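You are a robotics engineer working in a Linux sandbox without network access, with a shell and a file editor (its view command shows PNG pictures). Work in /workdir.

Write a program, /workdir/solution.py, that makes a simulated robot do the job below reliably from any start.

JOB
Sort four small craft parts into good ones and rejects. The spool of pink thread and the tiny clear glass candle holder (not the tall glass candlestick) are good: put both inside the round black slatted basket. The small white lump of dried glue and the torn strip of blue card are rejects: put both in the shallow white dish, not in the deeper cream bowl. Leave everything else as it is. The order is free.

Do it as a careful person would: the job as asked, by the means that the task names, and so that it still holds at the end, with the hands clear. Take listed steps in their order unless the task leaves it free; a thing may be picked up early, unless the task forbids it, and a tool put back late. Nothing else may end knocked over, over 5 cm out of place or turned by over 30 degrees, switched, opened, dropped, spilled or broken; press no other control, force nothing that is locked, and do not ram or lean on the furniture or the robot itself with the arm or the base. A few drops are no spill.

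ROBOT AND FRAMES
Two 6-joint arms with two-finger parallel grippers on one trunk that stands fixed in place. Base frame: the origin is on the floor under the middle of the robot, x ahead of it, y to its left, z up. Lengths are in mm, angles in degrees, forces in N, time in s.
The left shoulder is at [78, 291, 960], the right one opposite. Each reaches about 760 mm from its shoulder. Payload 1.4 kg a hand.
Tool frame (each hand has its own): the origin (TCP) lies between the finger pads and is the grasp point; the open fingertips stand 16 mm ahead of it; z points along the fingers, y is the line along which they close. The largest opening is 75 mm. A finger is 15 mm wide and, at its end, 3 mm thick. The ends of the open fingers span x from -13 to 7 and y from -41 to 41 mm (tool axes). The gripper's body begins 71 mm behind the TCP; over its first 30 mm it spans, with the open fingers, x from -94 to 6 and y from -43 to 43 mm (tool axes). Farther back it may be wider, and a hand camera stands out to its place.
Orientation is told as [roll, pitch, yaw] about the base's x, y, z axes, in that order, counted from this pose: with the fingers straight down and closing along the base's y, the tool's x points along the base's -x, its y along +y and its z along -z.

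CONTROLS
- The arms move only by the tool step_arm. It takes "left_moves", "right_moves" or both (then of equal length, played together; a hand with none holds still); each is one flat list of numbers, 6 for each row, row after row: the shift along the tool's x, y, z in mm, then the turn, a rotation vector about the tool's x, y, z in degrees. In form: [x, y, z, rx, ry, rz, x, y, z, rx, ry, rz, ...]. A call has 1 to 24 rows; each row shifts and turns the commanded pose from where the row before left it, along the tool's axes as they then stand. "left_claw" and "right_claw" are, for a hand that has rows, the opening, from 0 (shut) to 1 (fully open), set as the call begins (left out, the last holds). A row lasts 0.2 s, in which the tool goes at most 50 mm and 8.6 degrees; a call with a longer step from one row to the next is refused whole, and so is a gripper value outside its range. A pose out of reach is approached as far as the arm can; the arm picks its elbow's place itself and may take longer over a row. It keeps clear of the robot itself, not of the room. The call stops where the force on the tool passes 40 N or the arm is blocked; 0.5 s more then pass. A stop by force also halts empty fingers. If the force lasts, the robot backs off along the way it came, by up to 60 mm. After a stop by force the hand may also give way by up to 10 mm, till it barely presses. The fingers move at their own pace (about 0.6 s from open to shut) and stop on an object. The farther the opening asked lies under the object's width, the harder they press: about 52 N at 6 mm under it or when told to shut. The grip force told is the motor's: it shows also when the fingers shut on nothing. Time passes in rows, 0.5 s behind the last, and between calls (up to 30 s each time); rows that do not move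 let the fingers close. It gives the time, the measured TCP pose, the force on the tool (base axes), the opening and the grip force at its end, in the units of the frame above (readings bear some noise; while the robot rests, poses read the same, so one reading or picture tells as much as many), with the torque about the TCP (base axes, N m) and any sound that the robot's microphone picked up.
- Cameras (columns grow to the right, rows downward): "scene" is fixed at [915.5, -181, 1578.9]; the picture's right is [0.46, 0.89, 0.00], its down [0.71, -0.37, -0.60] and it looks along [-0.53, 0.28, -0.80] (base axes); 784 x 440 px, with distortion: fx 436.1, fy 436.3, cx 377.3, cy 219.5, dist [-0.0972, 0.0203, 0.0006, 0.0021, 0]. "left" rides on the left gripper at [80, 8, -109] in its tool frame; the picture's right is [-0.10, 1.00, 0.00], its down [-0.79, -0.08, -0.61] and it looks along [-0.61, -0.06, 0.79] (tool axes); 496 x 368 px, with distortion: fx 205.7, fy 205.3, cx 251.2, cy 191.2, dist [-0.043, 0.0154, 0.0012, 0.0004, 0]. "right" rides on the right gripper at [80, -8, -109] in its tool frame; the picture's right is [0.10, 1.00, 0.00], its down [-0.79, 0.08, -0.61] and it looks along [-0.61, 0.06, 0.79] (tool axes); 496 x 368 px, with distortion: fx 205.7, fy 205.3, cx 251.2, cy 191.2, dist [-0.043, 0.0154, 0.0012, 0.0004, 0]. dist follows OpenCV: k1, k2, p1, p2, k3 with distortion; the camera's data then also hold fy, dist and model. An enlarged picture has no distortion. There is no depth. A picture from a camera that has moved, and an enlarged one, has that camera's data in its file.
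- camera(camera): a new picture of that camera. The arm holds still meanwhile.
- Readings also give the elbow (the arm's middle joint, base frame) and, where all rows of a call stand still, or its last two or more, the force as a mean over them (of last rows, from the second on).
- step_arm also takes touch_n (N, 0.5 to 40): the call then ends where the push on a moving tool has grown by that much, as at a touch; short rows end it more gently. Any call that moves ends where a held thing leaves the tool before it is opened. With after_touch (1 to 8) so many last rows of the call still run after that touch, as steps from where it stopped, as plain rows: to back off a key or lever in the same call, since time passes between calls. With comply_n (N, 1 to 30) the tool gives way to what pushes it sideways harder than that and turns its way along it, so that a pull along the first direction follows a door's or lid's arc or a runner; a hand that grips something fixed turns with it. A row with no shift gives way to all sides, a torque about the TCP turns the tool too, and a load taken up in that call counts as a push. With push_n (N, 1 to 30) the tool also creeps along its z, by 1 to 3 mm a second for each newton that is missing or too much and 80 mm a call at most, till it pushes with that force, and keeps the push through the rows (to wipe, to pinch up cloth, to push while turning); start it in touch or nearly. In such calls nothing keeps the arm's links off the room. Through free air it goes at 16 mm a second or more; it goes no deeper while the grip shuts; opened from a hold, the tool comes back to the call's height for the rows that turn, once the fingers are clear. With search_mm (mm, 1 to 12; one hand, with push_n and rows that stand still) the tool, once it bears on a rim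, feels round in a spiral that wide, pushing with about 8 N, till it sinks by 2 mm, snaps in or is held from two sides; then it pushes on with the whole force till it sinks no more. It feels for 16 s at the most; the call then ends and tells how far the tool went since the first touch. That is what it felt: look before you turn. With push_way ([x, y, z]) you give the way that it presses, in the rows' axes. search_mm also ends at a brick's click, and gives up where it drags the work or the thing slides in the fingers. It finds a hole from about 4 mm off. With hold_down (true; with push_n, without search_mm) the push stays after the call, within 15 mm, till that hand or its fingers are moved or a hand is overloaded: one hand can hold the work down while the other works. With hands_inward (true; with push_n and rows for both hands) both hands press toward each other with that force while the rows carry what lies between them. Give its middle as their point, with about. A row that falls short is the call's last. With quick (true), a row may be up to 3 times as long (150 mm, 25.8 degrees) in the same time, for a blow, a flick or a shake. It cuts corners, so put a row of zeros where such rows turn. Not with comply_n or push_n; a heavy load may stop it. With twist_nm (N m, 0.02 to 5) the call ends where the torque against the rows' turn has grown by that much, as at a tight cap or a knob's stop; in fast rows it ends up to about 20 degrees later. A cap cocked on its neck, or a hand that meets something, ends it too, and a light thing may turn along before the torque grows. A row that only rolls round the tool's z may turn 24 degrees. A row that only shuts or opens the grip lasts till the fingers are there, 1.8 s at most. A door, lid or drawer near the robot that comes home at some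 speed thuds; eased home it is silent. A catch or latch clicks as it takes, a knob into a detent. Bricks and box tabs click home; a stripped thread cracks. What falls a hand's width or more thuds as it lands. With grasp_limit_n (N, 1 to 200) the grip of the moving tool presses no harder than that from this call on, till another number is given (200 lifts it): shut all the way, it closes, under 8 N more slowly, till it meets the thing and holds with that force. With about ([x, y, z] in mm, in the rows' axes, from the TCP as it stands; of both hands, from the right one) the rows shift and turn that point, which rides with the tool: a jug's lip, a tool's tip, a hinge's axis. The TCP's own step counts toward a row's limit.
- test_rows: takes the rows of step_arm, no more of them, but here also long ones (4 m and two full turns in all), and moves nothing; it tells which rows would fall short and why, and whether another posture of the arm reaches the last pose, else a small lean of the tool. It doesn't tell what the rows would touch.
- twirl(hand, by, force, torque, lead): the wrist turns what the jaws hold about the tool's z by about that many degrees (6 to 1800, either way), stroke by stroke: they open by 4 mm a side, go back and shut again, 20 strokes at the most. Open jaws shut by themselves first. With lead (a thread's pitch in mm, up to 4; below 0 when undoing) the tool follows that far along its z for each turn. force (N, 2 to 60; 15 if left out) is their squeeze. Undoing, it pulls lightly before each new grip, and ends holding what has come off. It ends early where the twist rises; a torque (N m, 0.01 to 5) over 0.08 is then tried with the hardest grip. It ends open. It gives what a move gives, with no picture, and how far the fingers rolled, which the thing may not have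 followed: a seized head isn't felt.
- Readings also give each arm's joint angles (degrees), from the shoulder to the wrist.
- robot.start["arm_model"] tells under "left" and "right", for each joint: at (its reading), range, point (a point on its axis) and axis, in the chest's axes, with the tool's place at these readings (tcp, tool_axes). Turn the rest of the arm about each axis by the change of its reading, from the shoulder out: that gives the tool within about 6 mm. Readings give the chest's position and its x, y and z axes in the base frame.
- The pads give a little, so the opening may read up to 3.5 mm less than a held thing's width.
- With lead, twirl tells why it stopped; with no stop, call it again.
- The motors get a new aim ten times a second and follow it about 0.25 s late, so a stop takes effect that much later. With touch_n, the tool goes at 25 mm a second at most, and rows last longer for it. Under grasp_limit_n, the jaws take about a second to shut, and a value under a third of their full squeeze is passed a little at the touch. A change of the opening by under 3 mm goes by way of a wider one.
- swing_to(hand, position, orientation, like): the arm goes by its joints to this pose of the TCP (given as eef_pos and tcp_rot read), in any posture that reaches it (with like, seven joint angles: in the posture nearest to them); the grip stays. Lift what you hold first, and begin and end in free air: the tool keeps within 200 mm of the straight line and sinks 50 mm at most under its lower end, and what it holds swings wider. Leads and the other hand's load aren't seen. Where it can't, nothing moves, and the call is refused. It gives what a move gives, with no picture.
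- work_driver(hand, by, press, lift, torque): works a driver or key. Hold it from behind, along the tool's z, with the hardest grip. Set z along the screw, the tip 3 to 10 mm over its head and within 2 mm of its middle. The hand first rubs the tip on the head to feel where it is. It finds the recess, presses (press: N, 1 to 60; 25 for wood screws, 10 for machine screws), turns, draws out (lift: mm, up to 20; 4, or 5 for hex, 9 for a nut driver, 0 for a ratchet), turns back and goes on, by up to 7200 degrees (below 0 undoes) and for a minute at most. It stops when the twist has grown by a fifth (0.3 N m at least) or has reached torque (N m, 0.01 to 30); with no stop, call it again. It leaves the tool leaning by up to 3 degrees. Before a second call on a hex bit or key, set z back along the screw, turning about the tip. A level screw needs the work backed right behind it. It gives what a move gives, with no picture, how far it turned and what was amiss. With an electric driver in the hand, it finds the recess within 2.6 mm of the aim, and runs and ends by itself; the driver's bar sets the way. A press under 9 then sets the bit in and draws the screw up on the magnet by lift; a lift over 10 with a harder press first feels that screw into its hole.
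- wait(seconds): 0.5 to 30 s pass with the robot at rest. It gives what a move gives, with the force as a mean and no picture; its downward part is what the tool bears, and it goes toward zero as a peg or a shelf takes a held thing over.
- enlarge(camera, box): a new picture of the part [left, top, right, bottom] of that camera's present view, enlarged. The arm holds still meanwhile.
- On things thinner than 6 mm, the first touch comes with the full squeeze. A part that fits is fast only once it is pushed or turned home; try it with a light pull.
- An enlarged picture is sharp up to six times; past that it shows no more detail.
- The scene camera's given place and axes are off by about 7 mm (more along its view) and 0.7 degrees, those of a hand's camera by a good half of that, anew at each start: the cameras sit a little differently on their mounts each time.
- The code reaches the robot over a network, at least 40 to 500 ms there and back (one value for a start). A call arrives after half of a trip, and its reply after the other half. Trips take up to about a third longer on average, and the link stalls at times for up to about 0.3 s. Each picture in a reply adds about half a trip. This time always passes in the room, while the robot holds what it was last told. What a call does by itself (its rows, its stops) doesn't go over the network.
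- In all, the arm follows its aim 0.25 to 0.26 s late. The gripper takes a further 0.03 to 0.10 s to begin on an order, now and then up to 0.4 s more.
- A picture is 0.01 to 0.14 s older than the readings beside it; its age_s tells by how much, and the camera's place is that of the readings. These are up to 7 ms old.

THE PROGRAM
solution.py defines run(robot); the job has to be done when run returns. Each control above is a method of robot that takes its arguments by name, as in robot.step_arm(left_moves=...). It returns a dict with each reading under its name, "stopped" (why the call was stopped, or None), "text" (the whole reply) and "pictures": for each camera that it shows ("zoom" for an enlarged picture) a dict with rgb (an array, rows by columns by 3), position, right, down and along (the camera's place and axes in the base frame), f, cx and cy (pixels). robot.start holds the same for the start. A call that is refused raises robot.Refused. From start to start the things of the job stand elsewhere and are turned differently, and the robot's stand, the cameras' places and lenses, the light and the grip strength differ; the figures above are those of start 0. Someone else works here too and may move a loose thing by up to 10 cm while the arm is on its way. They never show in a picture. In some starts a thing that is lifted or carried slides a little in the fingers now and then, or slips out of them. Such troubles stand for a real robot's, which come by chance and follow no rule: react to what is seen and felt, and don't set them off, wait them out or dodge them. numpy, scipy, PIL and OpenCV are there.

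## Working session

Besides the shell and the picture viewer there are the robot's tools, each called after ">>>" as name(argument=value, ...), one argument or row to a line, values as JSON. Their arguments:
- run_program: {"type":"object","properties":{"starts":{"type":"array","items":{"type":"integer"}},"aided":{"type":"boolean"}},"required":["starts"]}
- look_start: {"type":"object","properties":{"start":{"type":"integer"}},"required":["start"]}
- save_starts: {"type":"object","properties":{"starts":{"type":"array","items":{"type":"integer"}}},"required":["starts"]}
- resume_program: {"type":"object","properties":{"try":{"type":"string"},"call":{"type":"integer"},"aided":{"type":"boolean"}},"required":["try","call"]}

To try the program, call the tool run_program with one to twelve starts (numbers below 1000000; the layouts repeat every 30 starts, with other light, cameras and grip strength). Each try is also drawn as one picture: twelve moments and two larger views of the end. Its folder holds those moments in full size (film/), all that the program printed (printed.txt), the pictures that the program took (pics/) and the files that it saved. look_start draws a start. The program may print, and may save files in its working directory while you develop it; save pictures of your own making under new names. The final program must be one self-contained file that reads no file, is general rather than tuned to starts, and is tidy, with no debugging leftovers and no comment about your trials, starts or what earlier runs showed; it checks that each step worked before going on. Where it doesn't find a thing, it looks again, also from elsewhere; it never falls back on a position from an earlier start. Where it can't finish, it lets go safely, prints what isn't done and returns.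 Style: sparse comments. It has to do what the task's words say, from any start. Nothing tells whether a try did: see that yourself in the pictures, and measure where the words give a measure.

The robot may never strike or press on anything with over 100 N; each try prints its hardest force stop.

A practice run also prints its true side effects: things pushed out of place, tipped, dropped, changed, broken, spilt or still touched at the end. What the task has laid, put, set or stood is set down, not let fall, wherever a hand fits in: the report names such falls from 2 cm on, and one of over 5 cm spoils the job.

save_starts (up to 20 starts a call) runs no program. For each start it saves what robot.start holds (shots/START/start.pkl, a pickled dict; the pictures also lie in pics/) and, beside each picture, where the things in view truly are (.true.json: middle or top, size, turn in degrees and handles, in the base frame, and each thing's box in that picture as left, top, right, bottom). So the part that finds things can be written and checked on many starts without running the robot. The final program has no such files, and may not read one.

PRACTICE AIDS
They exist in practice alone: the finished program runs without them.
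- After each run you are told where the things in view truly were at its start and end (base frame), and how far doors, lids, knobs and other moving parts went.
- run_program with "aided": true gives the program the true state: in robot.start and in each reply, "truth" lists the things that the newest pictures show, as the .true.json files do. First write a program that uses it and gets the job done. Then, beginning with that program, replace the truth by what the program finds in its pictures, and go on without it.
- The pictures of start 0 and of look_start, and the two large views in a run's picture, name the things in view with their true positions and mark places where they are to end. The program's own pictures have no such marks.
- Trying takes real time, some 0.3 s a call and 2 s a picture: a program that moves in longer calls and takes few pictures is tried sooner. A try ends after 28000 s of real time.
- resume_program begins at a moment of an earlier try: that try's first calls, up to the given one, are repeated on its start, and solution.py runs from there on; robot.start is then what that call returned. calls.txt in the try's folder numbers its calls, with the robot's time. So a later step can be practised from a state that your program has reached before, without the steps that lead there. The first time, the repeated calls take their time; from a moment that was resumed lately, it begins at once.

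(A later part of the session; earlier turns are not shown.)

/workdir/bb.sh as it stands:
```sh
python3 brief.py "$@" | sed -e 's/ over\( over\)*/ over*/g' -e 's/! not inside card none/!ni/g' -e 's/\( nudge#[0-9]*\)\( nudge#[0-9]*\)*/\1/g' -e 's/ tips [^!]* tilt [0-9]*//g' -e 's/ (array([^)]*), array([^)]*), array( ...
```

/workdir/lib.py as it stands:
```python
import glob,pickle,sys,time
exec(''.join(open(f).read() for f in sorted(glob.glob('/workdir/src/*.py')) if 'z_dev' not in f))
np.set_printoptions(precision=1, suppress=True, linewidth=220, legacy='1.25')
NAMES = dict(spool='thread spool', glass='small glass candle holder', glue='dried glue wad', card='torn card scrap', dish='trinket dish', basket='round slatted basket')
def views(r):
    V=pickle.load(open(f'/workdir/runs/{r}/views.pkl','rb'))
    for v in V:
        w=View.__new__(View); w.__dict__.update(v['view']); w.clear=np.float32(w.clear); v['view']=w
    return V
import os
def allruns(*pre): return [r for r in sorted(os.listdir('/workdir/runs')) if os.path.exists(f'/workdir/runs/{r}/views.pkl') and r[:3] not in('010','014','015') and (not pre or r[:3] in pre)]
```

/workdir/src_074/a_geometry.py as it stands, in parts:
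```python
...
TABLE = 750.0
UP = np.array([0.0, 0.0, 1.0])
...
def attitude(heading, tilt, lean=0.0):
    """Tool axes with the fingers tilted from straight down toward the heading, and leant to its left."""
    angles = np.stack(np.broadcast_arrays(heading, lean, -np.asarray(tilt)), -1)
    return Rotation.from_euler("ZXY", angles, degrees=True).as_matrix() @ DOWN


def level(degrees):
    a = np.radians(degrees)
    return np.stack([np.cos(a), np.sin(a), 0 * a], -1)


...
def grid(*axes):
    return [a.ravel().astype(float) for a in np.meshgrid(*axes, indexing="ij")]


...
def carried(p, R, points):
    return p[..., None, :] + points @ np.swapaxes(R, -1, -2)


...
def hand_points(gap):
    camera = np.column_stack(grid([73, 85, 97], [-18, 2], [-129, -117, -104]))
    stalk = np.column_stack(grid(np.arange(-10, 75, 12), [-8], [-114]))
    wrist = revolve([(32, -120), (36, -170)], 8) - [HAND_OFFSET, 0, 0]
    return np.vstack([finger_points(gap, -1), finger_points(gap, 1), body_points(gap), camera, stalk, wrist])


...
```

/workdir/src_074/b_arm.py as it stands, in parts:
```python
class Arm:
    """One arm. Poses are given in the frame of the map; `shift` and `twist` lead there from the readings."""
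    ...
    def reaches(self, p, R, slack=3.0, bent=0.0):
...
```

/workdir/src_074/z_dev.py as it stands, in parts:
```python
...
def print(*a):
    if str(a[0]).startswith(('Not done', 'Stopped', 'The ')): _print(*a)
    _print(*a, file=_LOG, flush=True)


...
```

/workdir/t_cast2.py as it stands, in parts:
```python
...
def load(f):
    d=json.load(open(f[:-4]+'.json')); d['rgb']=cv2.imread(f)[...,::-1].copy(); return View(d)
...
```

```bash
cd /workdir; sh bb.sh 079; sed -n 1,70p runs/079_start5057/dev.txt | cut -c1-260
```

```text
079_start5057 
   GLASS s0.73(2,5) s0.76(-1,1) mv:glass(5,-7,0)#18 STOP#18left !failed#21 gap74.9 ! not inside glass none survey 
   GLASS s0.81(3,5) s0.73(0,4) mv:glass(22,-11,7)#41 mv:glass(10,-7,-7)#42 !failed#44 gap74.6 ! not inside glass none survey 
   GLASS ! no grasp plan glass 0.57 at [754. -60.] yaw 0 err [-2.   4.1] over* s0.69(3,5) ! no grasp plan glass 1.00 at [830. -59.] yaw 0 err [73.7  5.2] ! no grasp plan glass 1.00 at [820. -24.] yaw 0 err [64.4 40.2] ! no grasp plan glass 1.00 at [795.   2.] yaw 0 err [38.7 65.8] ! no grasp plan glass 1.00 at [760.  11.] yaw 0 err [ 3.7 75.2] ! no grasp plan glass 1.00 at [705. -59.] yaw 0 err [-51.3   5.2] ! no grasp plan glass 1.00 at [820. -94.] yaw 0 err [ 64.4 -29.8] ! shove plan None ! shoved #60 !failed#60 gap74.6 ! not inside glass none 
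   SPOOL s0.83(0,0) s0.79(0,0) g26.9 f2 f1 mv:spool(3,2,-5)#91 
   CARD s0.85(0,1) s0.82(0,0) L-1.5 L-2.1 g16.3 f8 f8 
   GLUE s1.09(0,0) s1.10(-1,0) L-0.5 !eased#152 gap48.5 L-0.4 g38.2 f21 f21 mv:wad(5,-14,-19)#168 mv:card(-4,1,-1)#168 survey 
   GLASS ! no grasp plan glass 0.56 at [754. -60.] yaw 0 err [-2.1  4.1] over* s0.77(0,5) ! no grasp plan glass 1.00 at [826. -58.] yaw 0 err [69.4  5.9] ! no grasp plan glass 1.00 at [816. -23.] yaw 0 err [60.  40.9] ! no grasp plan glass 1.00 at [791.   2.] yaw 0 err [34.4 66.5] ! no grasp plan glass 1.00 at [756.  12.] yaw 0 err [-0.6 75.9] ! no grasp plan glass 1.00 at [816. -93.] yaw 0 err [ 60.  -29.1] ! shove plan None ! shoved #191 !failed#191 gap74.4 ! not inside glass none survey 
   GLASS ! no grasp plan glass 0.57 at [754. -60.] yaw 0 err [-2.1  4.1] over* s0.75(0,6) ! no grasp plan glass 1.00 at [827. -58.] yaw 0 err [70.6  6.1] ! no grasp plan glass 1.00 at [818. -23.] yaw 0 err [61.3 41.1] ! no grasp plan glass 1.00 at [792.   3.] yaw 0 err [35.6 66.7] ! no grasp plan glass 1.00 at [757.  12.] yaw 0 err [ 0.6 76.1] ! no grasp plan glass 1.00 at [702. -58.] yaw 0 err [-54.4   6.1] ! no grasp plan glass 1.00 at [818. -93.] yaw 0 err [ 61.3 -28.9] ! shove plan None ! shoved #207 !failed#207 gap74.6 ! not inside glass none survey 
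   GLASS ! no grasp plan glass 0.57 at [754. -60.] yaw 0 err [-2.1  4.1] over* s0.75(0,5) ! no grasp plan glass 1.00 at [826. -58.] yaw 0 err [69.6  5.6] ! no grasp plan glass 1.00 at [816. -23.] yaw 0 err [60.2 40.6] ! no grasp plan glass 1.00 at [791.   2.] yaw 0 err [34.6 66.2] ! no grasp plan glass 1.00 at [756.  12.] yaw 0 err [-0.4 75.6] ! no grasp plan glass 1.00 at [701. -58.] yaw 0 err [-55.4   5.6] ! no grasp plan glass 1.00 at [816. -93.] yaw 0 err [ 60.2 -29.4] ! shove plan None ! shoved #223 !failed#223 gap74.9 ! not inside glass none survey 
   GLASS ! no grasp plan glass 0.56 at [754. -60.] yaw 0 err [-2.1  4.1] over* s0.75(0,5) ! no grasp plan glass 1.00 at [826. -58.] yaw 0 err [69.6  5.5] ! no grasp plan glass 1.00 at [816. -23.] yaw 0 err [60.2 40.5] ! no grasp plan glass 1.00 at [791.   2.] yaw 0 err [34.6 66.2] ! no grasp plan glass 1.00 at [756.  12.] yaw 0 err [-0.4 75.5] ! no grasp plan glass 1.00 at [701. -58.] yaw 0 err [-55.4   5.5] ! no grasp plan glass 1.00 at [816. -93.] yaw 0 err [ 60.2 -29.5] ! shove plan None ! shoved #244 !failed#244 gap74.9 ! not inside glass none survey 
   GLASS ! no grasp plan glass 0.56 at [754. -60.] yaw 0 err [-2.1  4.1] over* s0.73(1,6) ! no grasp plan glass 1.00 at [828. -58.] yaw 0 err [71.7  6.4] ! no grasp plan glass 1.00 at [819. -23.] yaw 0 err [62.4 41.4] ! no grasp plan glass 1.00 at [793.   3.] yaw 0 err [36.7 67. ] ! no grasp plan glass 1.00 at [758.  12.] yaw 0 err [ 1.7 76.4] ! no grasp plan glass 1.00 at [703. -58.] yaw 0 err [-53.3   6.4] ! no grasp plan glass 1.00 at [819. -93.] yaw 0 err [ 62.4 -28.6] ! shove plan None ! shoved #260 !failed#260 gap74.4 ! not inside glass none survey 
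   GLASS ! no grasp plan glass 0.56 at [754. -60.] yaw 0 err [-2.1  4.1] over* s0.73(0,6) ! no grasp plan glass 1.00 at [827. -58.] yaw 0 err [70.5  6. ] ! no grasp plan glass 1.00 at [817. -23.] yaw 0 err [61.2 41. ] ! no grasp plan glass 1.00 at [792.   3.] yaw 0 err [35.5 66.6] ! no grasp plan glass 1.00 at [757.  12.] yaw 0 err [ 0.5 76. ] ! no grasp plan glass 1.00 at [702. -58.] yaw 0 err [-54.5   6. ] ! no grasp plan glass 1.00 at [817. -93.] yaw 0 err [ 61.2 -29. ] ! shove plan None ! shoved #276 !failed#276 gap74.9 ! not inside glass none survey 
   GLASS ! no grasp plan glass 0.56 at [754. -60.] yaw 0 err [-2.1  4.1] over* s0.73(1,5) ! no grasp plan glass 1.00 at [827. -59.] yaw 0 err [71.   5.4] ! no grasp plan glass 1.00 at [818. -24.] yaw 0 err [61.6 40.4] ! no grasp plan glass 1.00 at [792.   2.] yaw 0 err [36. 66.] ! no grasp plan glass 1.00 at [757.  11.] yaw 0 err [ 1.  75.4] ! no grasp plan glass 1.00 at [702. -59.] yaw 0 err [-54.    5.4] ! no grasp plan glass 1.00 at [818. -94.] yaw 0 err [ 61.6 -29.6] ! shove plan None ! shoved #297 !failed#297 gap74.9 ! not inside glass none survey 
   GLASS ! no grasp plan glass 0.56 at [754. -60.] yaw 0 err [-2.1  4.1] over* s0.72(0,6) ! no grasp plan glass 1.00 at [827. -58.] yaw 0 err [70.6  6. ] ! no grasp plan glass 1.00 at [817. -23.] yaw 0 err [61.2 41. ] ! no grasp plan glass 1.00 at [792.   3.] yaw 0 err [35.6 66.6] ! no grasp plan glass 1.00 at [757.  12.] yaw 0 err [ 0.6 76. ] ! no grasp plan glass 1.00 at [702. -58.] yaw 0 err [-54.4   6. ] ! no grasp plan glass 1.00 at [817. -93.] yaw 0 err [ 61.2 -29. ] ! shove plan None ! shoved #313 !failed#313 gap74.9 ! not inside glass none survey 
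   GLASS ! no grasp plan glass 0.56 at [754. -60.] yaw 0 err [-2.1  4.1] over* s0.72(1,5) ! no grasp plan glass 1.00 at [827. -59.] yaw 0 err [71.   5.4] ! no grasp plan glass 1.00 at [818. -24.] yaw 0 err [61.6 40.4] ! no grasp plan glass 1.00 at [792.   2.] yaw 0 err [36. 66.] ! no grasp plan glass 1.00 at [757.  11.] yaw 0 err [ 1.  75.4] ! no grasp plan glass 1.00 at [702. -59.] yaw 0 err [-54.    5.4] ! no grasp plan glass 1.00 at [818. -94.] yaw 0 err [ 61.6 -29.6] ! shove plan None ! shoved #329 !failed#329 gap74.9 ! not inside glass none Not done: the glass is not in the basket.
SURVEY ['glass', 'spool', 'card', 'glue']
  sight spool 0.83 at [498. -53.] yaw 0 err [ 1.8 -1.2]
  sight card 0.94 at [ 553. -102.] yaw 72 err [1.6 0.3] eyaw 0
  sight card 0.94 at [ 552. -102.] yaw 72 err [1.3 0.1] eyaw 0
  sight glue 1.00 at [417. -22.] yaw 17 err [ 0.5 -2.3] eyaw -1
  sight glass 0.78 at [716. -34.] yaw 0 err [-0.3  2.9]
  sight card 0.94 at [ 553. -102.] yaw 72 err [ 1.5 -0.1] eyaw 0
  sight card 0.94 at [ 553. -102.] yaw 72 err [1.8 0. ] eyaw 0
OVER [543.2 -76.2 750. ]
  look #7 ['basket', 'dish'] twist [-2.8 -1.   2.3] shift [2.6 1.3 5. ] mounts 0
PICK glass 58.8 glass 0.78 at [716. -34.] yaw 0 err [-0.1  2.1]
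  plan tilt 55 yaw -1 roll 43 gap 56 r 707 skew 52
  look #9 ['basket'] twist [-1.6 -0.4  1.2] shift [ 1.1 -1.9  0.6] mounts 1
  spot glass 0.73 at [718. -31.] yaw 0 err [2.2 5.2] (close 0.73)
  plan tilt 56 yaw 0 roll 43 gap 56 r 711 skew 52
  look #13 ['basket'] twist [-2.6 -0.4  1. ] shift [ 1.  -1.2 -0. ] mounts 1
  spot glass 0.76 at [715. -34.] yaw 0 err [-1.4  1.9] (close 0.76)
  plan tilt 55 yaw -1 roll 43 gap 56 r 706 skew 52
  MOVED small glass candle holder [713.0, -15.0, 764.0] [718.0, -22.0, 764.0] call 18
  STOP call 18 stopped in row 4 (right hand): the held thing left the tool; the commanded pose is now the measured one
  shut    #18 tips 19.1 cmd [0. 0. 0.] F [0.7 2.6 1.7] gap 19.2 0.7 obj(tool) [23.   5.2 15.6] z 764.0 tilt 2
  ! failed #21 tips 50.7 cmd [ 2.8  0.9 13.7] F [ 1.6  1.4 -1.8] gap 74.9 0.0 obj(tool) [52.4 30.  44.1] z 764.0 tilt 0
! not inside glass none
SURVEY ['glass']
  sight glass 0.78 at [722. -41.] yaw 0 err [-0.9  3.5]
PICK glass 90.1 glass 0.78 at [722. -41.] yaw 0 err [-0.9  3.5]
  plan tilt 56 yaw -6 roll 46 gap 56 r 710 skew 51
  look #32 ['basket'] twist [-2.8 -0.   0.8] shift [ 0.  2. -1.] mounts 2
  spot glass 0.81 at [727. -40.] yaw 0 err [3.4 5.1] (close 0.81)
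  plan tilt 57 yaw -4 roll 46 gap 56 r 715 skew 51
  look #36 ['basket'] twist [-2.9 -0.1  0.6] shift [-0.6  3.2 -1.3] mounts 2
  spot glass 0.73 at [724. -41.] yaw 0 err [0.3 4. ] (close 0.73)
  plan tilt 56 yaw -6 roll 46 gap 56 r 712 skew 51
  MOVED small glass candle holder [721.0, -24.0, 764.0] [743.0, -35.0, 771.0] call 41
  shut    #41 tips 18.7 cmd [-0.2 -2.3 -6.5] F [-8.  -3.6  1.4] gap 2.9 18.9 obj(tool) [ 15.6 -14.5  25.7] z 771.0 tilt 43
  MOVED small glass candle holder [743.0, -35.0, 771.0] [753.0, -42.0, 764.0] call 42
  ! failed #44 tips 41.3 cmd [ 1.8  0.1 14.4] F [-1.9 -1.1 -1.3] gap 74.6 0.1 obj(tool) [47.4 11.6 61.3] z 764.0 tilt 0
! not inside glass none
SURVEY ['glass']
  sight glass 0.57 at [754. -60.] yaw 0 err [-2.   4.1]
PICK glass 132.9 glass 0.57 at [754. -60.] yaw 0 err [-2.   4.1]
! no grasp plan glass 0.57 at [754. -60.] yaw 0 err [-2.   4.1]
OVER [754.2 -59.9 750. ]
  look #58 ['basket'] twist [-3.2 -0.9  0.8] shift [ 0.3  3.5 -2.4] mounts 3
  look #59 ['basket'] twist [-3.2 -1.1  0.7] shift [ 0.7  3.1 -3.2] mounts 4
  spot glass 0.69 at [760. -59.] yaw 0 err [3.7 5.2] (close 0.69)
! no grasp plan glass 1.00 at [830. -59.] yaw 0 err [73.7  5.2]
! no grasp plan glass 1.00 at [820. -24.] yaw 0 err [64.4 40.2]
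! no grasp plan glass 1.00 at [795.   2.] yaw 0 err [38.7 65.8]
! no grasp plan glass 1.00 at [760.  11.] yaw 0 err [ 3.7 75.2]
  plan tilt 61 yaw 0 roll 40 gap 56 r 730 skew 49
  plan tilt 63 yaw -2 roll 44 gap 56 r 731 skew 48
  plan tilt 52 yaw 2 roll 27 gap 56 r 696 skew 43
  plan tilt 56 yaw -4 roll 33 gap 56 r 705 skew 42
  plan tilt 48 yaw -17 roll -1 gap 46 r 674 skew 10
! no grasp plan glass 1.00 at [705. -59.] yaw 0 err [-51.3   5.2]
! no grasp plan glass 1.00 at [820. -94.] yaw 0 err [ 64.4 -29.8]
! shove plan None
  ! shoved #60 tips 151.2 cmd [-2.8 -2.   0.1] F [-2.9 -1.3 -0.4] gap 74.6 0.1 obj(tool) [ 38.7  -3.2 177.4] z 764.0 tilt 0
  ! failed #60 tips 151.2 cmd [-2.8 -2.   0.1] F [-2.9 -1.3 -0.4] gap 74.6 0.1 obj(tool) [ 38.7  -3.2 177.4] z 764.0 tilt 0
! not inside glass none
PICK spool 161.6 spool 0.83 at [498. -53.] yaw 0 err [ 1.8 -1.2]
  plan tilt 45 yaw 0 roll 0 gap 54 r 502 skew 29
  look #68 ['basket', 'dish'] twist [-3.4 -1.6  1.9] shift [ 0.6 -2.2 -2.3] mounts 5
  spot spool 0.83 at [495. -52.] yaw 0 err [-0.8 -0.3] (close 0.83)
  plan tilt 45 yaw 0 roll 0 gap 54 r 501 skew 29
  look #72 ['basket', 'dish'] twist [-3.5 -1.5  1.8] shift [ 0.6 -3.7 -1.7] mounts 5
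  spot spool 0.79 at [495. -52.] yaw 0 err [-0.8 -0.5] (close 0.79)
  plan tilt 45 yaw 0 roll 0 gap 54 r 501 skew 29
  shut    #76 tips 25.2 cmd [-0.6 -1.5 -5.4] F [-0.3 -0.7  2. ] gap 26.9 17.0 obj(tool) [11.4 -0.5 17.5] z 771.0 tilt 0
```

View /workdir/runs/079_start5057/film.png

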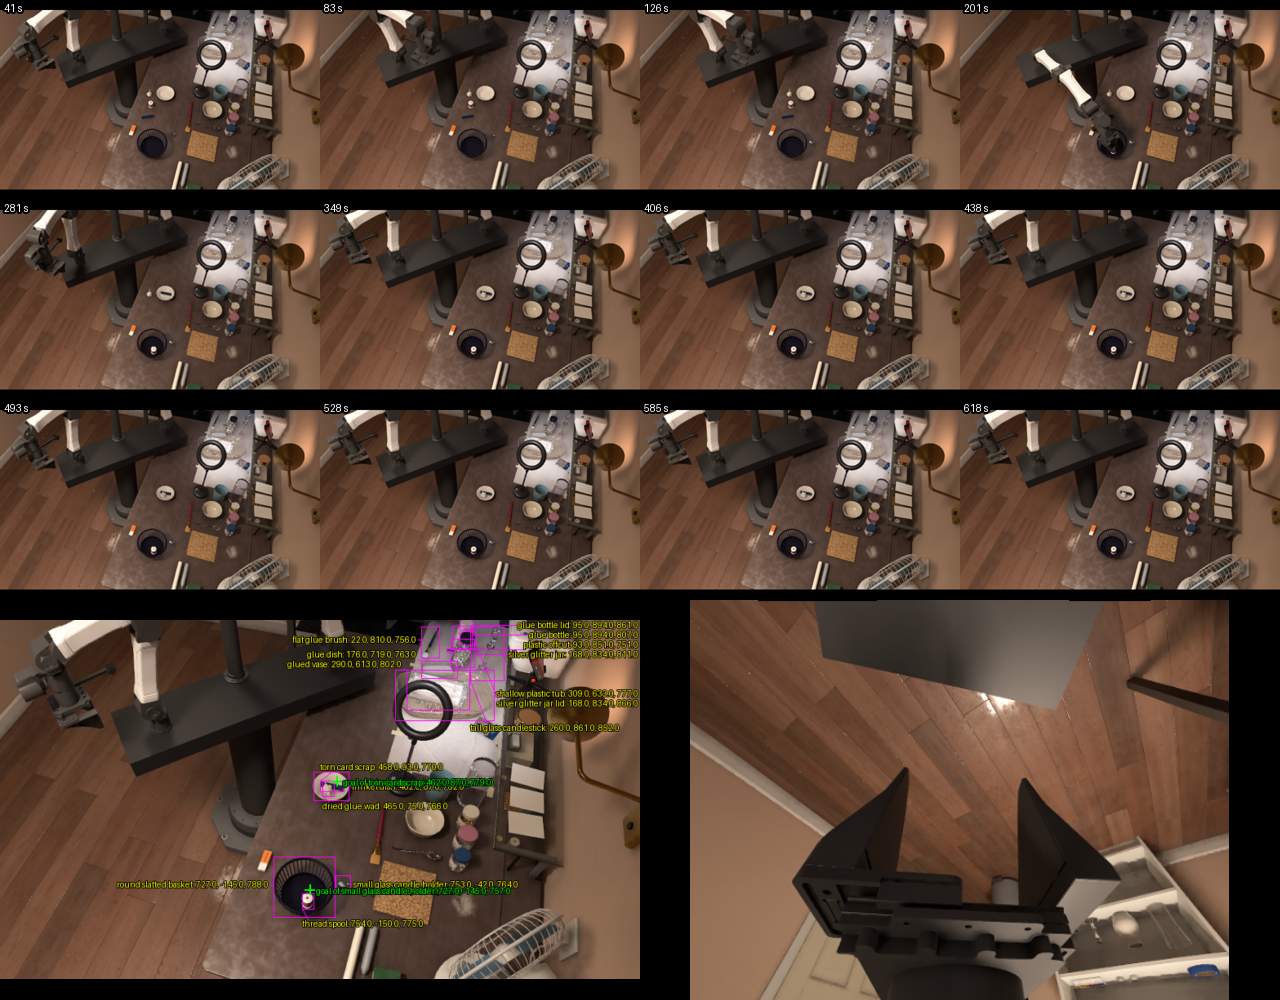

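```bash
cd /workdir && cat t_far3.py; sed -n 1,75p src/a_geometry.py
```

```text
from lib import *
st=pickle.load(open('shots/600/start.pkl','rb'))
class R_: start=st
arm=Arm(R_,'right')
basket=Thing('basket',(700,-220))
for kind in ('glass','spool'):
    for r in range(700,760,4):
        part=Thing(kind,arm.base+r*level(28));t=time.time();pl=plan_grasp(arm,part,[basket],basket)
        if not pl: print(kind,r,None);break
        p,R,g=pl;H=hand_points(g)
        rel=plan_release(arm,(part.points()-p)@R,R,40,basket,[basket],[])
        print(kind,r,arm.joints(p,R)[0][3:].round(),'incl %d'%np.degrees(np.arcsin(R[2,1])),g,'tipz %.0f'%((p+16*R[:,2])[2]-TABLE),'cam %.0f'%(carried(p,R,H[H[:,2]<-50])[:,2].min()-TABLE),'ahead',((part.at+14*UP-p)@R).round(),'%.1fs'%(time.time()-t),rel and rel[2])
"""Sorts four craft parts: spool and candle holder into the basket, glue lump and card into the dish."""
import copy

import cv2
import numpy as np
from scipy.optimize import least_squares
from scipy.spatial.transform import Rotation

TABLE = 750.0
UP = np.array([0.0, 0.0, 1.0])
DOWN = np.diag([-1.0, 1.0, -1.0])

GOALS = {"glass": "basket", "spool": "basket", "card": "dish", "glue": "dish"}
LOW_PARTS = ("card", "glue")
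SIGNS = {"glass": "busy", "spool": "pink", "card": "blue", "glue": "pale"}
LEAST_SCORE = {"glass": 0.52, "spool": 0.6, "card": 0.62, "glue": 0.69}
SHADED_SCORE = {"glass": 0.5, "spool": 0.4, "card": 0.4, "glue": 0.4}
LEAST_AREA = {"glass": 65, "spool": 130, "card": 300, "glue": 370}
OPENING = {"spool": 54, "glass": 56, "card": 42, "glue": 64}
SQUEEZE = {"spool": 18, "glass": 18, "card": 3, "glue": 14}
WIDTH = {"spool": (21, 46), "glass": (22, 38), "card": (6, 21), "glue": (26, 46)}
REACH = {"part": 780, "dish": 750, "basket": 850}
HIGH_LOOK, LOW_LOOK = 70, 34
SHOVE = 95

# Openings at which the fingers meet an upright card: high on its slopes, and at its feet.
CARD_SLOPE, CARD_FOOT = 10.5, (15.5, 18.5)

# Least and greatest log ratio of red, green and blue to green on the brown table.
TINTS = ((0.14, 0, -0.18), (0.28, 0, -0.09))

# Places for the hand camera to search, as radius and bearing from the arm's base.
STATIONS = ((560, 35), (560, 15), (420, 15), (420, 37), (420, 59), (560, 55), (690, 30), (700, 12))

# Grip height on the part and its place ahead of the TCP, each for a near and a far goal.
GRIP_AT = {"spool": ((32, 40), (2, 4)), "glass": ((23, 28), (2, 7)),
           "card": ((5, 5), (11, 11)), "glue": ((5, 5), (10, 10))}

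# Container walls as (radius, height) of foot and rim, and their half thickness.
WALLS = {"basket": ((59.5, 4.0), (77.0, 72.7), 3.3), "dish": ((32.0, 5.0), (54.0, 23.0), 1.0)}

UPPER_ARM, FOREARM, WRIST, HAND, HAND_OFFSET, SHOULDER_OFFSET = 264.0, 252.2, 73.8, 166.7, 44.0, 20.0
ELBOW_ZERO = 13.8
FULL_GAP = 75.0
CAMERA = np.array([80.0, -8.0, -109.0])
TRUNK_FRONT, TRUNK_TOP = 196.0, 880.0
SCALE = 1.5


def turn(degrees):
    return Rotation.from_rotvec(degrees, degrees=True).as_matrix()


def rotvec(matrix):
    return Rotation.from_matrix(matrix).as_rotvec(degrees=True)


def attitude(heading, tilt, lean=0.0):
    """Tool axes with the fingers tilted from straight down toward the heading, and leant to its left."""
    angles = np.stack(np.broadcast_arrays(heading, lean, -np.asarray(tilt)), -1)
    return Rotation.from_euler("ZXY", angles, degrees=True).as_matrix() @ DOWN


def level(degrees):
    a = np.radians(degrees)
    return np.stack([np.cos(a), np.sin(a), 0 * a], -1)


def bearing(v):
    return np.degrees(np.arctan2(v[..., 1], v[..., 0]))


def wrap(angle, period=360):
    return (angle + period / 2) % period - period / 2
```

```bash
cd /workdir && cat > t_far4.py <<'EOF'
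from lib import *
st=pickle.load(open('shots/600/start.pkl','rb'))
class R_: start=st
arm=Arm(R_,'right')
swing,tilt,lean=grid(np.arange(-45,46,3),np.arange(36,66,1),np.arange(-40,41,2))
R=attitude(25+swing,tilt,lean); inc=np.degrees(np.abs(np.arcsin(R[:,2,1])))
for height,ahead in ((28,7),(28,12),(22,7),(22,12),(18,7)):
  out=[]
  for lim in (5,10,15,20,25,30):
    best=None
    for r in range(680,750,2):
        at=np.array([*arm.base[:2],TABLE])+r*level(25); p=at+height*UP-ahead*R[...,2]
        x_up,y_up,z_up=R[:,2].T
        lowest=p[:,2]+16*z_up+np.minimum(7*x_up,-5*x_up)-(46/2+3)*np.abs(y_up)
        ok=arm.reaches(p,R,slack=1)&(inc<=lim)&(lowest>TABLE)
        i=np.flatnonzero(ok)
        if len(i):
            H=hand_points(46);H=H[H[:,2]<-50]
            c=carried(p[i],R[i],H)[...,2].min(1)-TABLE; i=i[c>15.3]
        if not len(i): break
        best=(r,int(swing[i[0]]),int(tilt[i[0]]),int(lean[i[0]]))
    out.append(best)
  print(height,ahead,out)
EOF
python3 t_far4.py
```

```text
28 7 [(706, -6, 53, 4), (708, 9, 53, -10), (710, 9, 53, -14), (716, 21, 53, -20), (720, 21, 53, -24), (728, 27, 54, -28)]
28 12 [(712, -9, 54, 4), (714, -12, 54, 8), (718, 12, 54, -14), (722, 15, 54, -20), (730, 21, 55, -24), (736, 33, 55, -30)]
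22 7 [(698, -9, 51, 2), (702, 9, 51, -10), (704, 9, 51, -14), (710, 18, 51, -20), (716, 24, 51, -24), (718, 24, 51, -26)]
22 12 [(706, -9, 52, 4), (708, 6, 52, -8), (712, 12, 52, -14), (718, 21, 52, -20), (722, 21, 52, -24), (730, 30, 52, -30)]
18 7 [(692, -9, 49, 4), (696, 12, 49, -10), (698, 12, 49, -14), (700, 15, 49, -16), (700, 15, 49, -16), (700, 15, 49, -16)]
```

```bash
cd /workdir && cp src_074/e_plan.py src/e_plan.py && python3 build.py final && awk 'length>120' solution.py; diff solution.py solution_074.bak
```

```text
1444 lines
1407,1409c1407,1408
<         """Takes back as sorted whatever no camera shows in its goal and is found on the table after all."""
<         certain = self.inspect(self.sorted) & set(self.released)
<         doubtful = {kind for kind in sorted(self.sorted - certain) if not self.peer(kind)}
---
>         """Takes back as sorted whatever is found on the table after all."""
>         doubtful = self.sorted - (self.inspect(self.sorted) & set(self.released))
1411d1409
<             self.withdraw()
1424a1423
>             self.mistaken.clear()
1428d1426
<             self.mistaken = [wrong for wrong in self.mistaken if wrong.kind in self.sorted]
```

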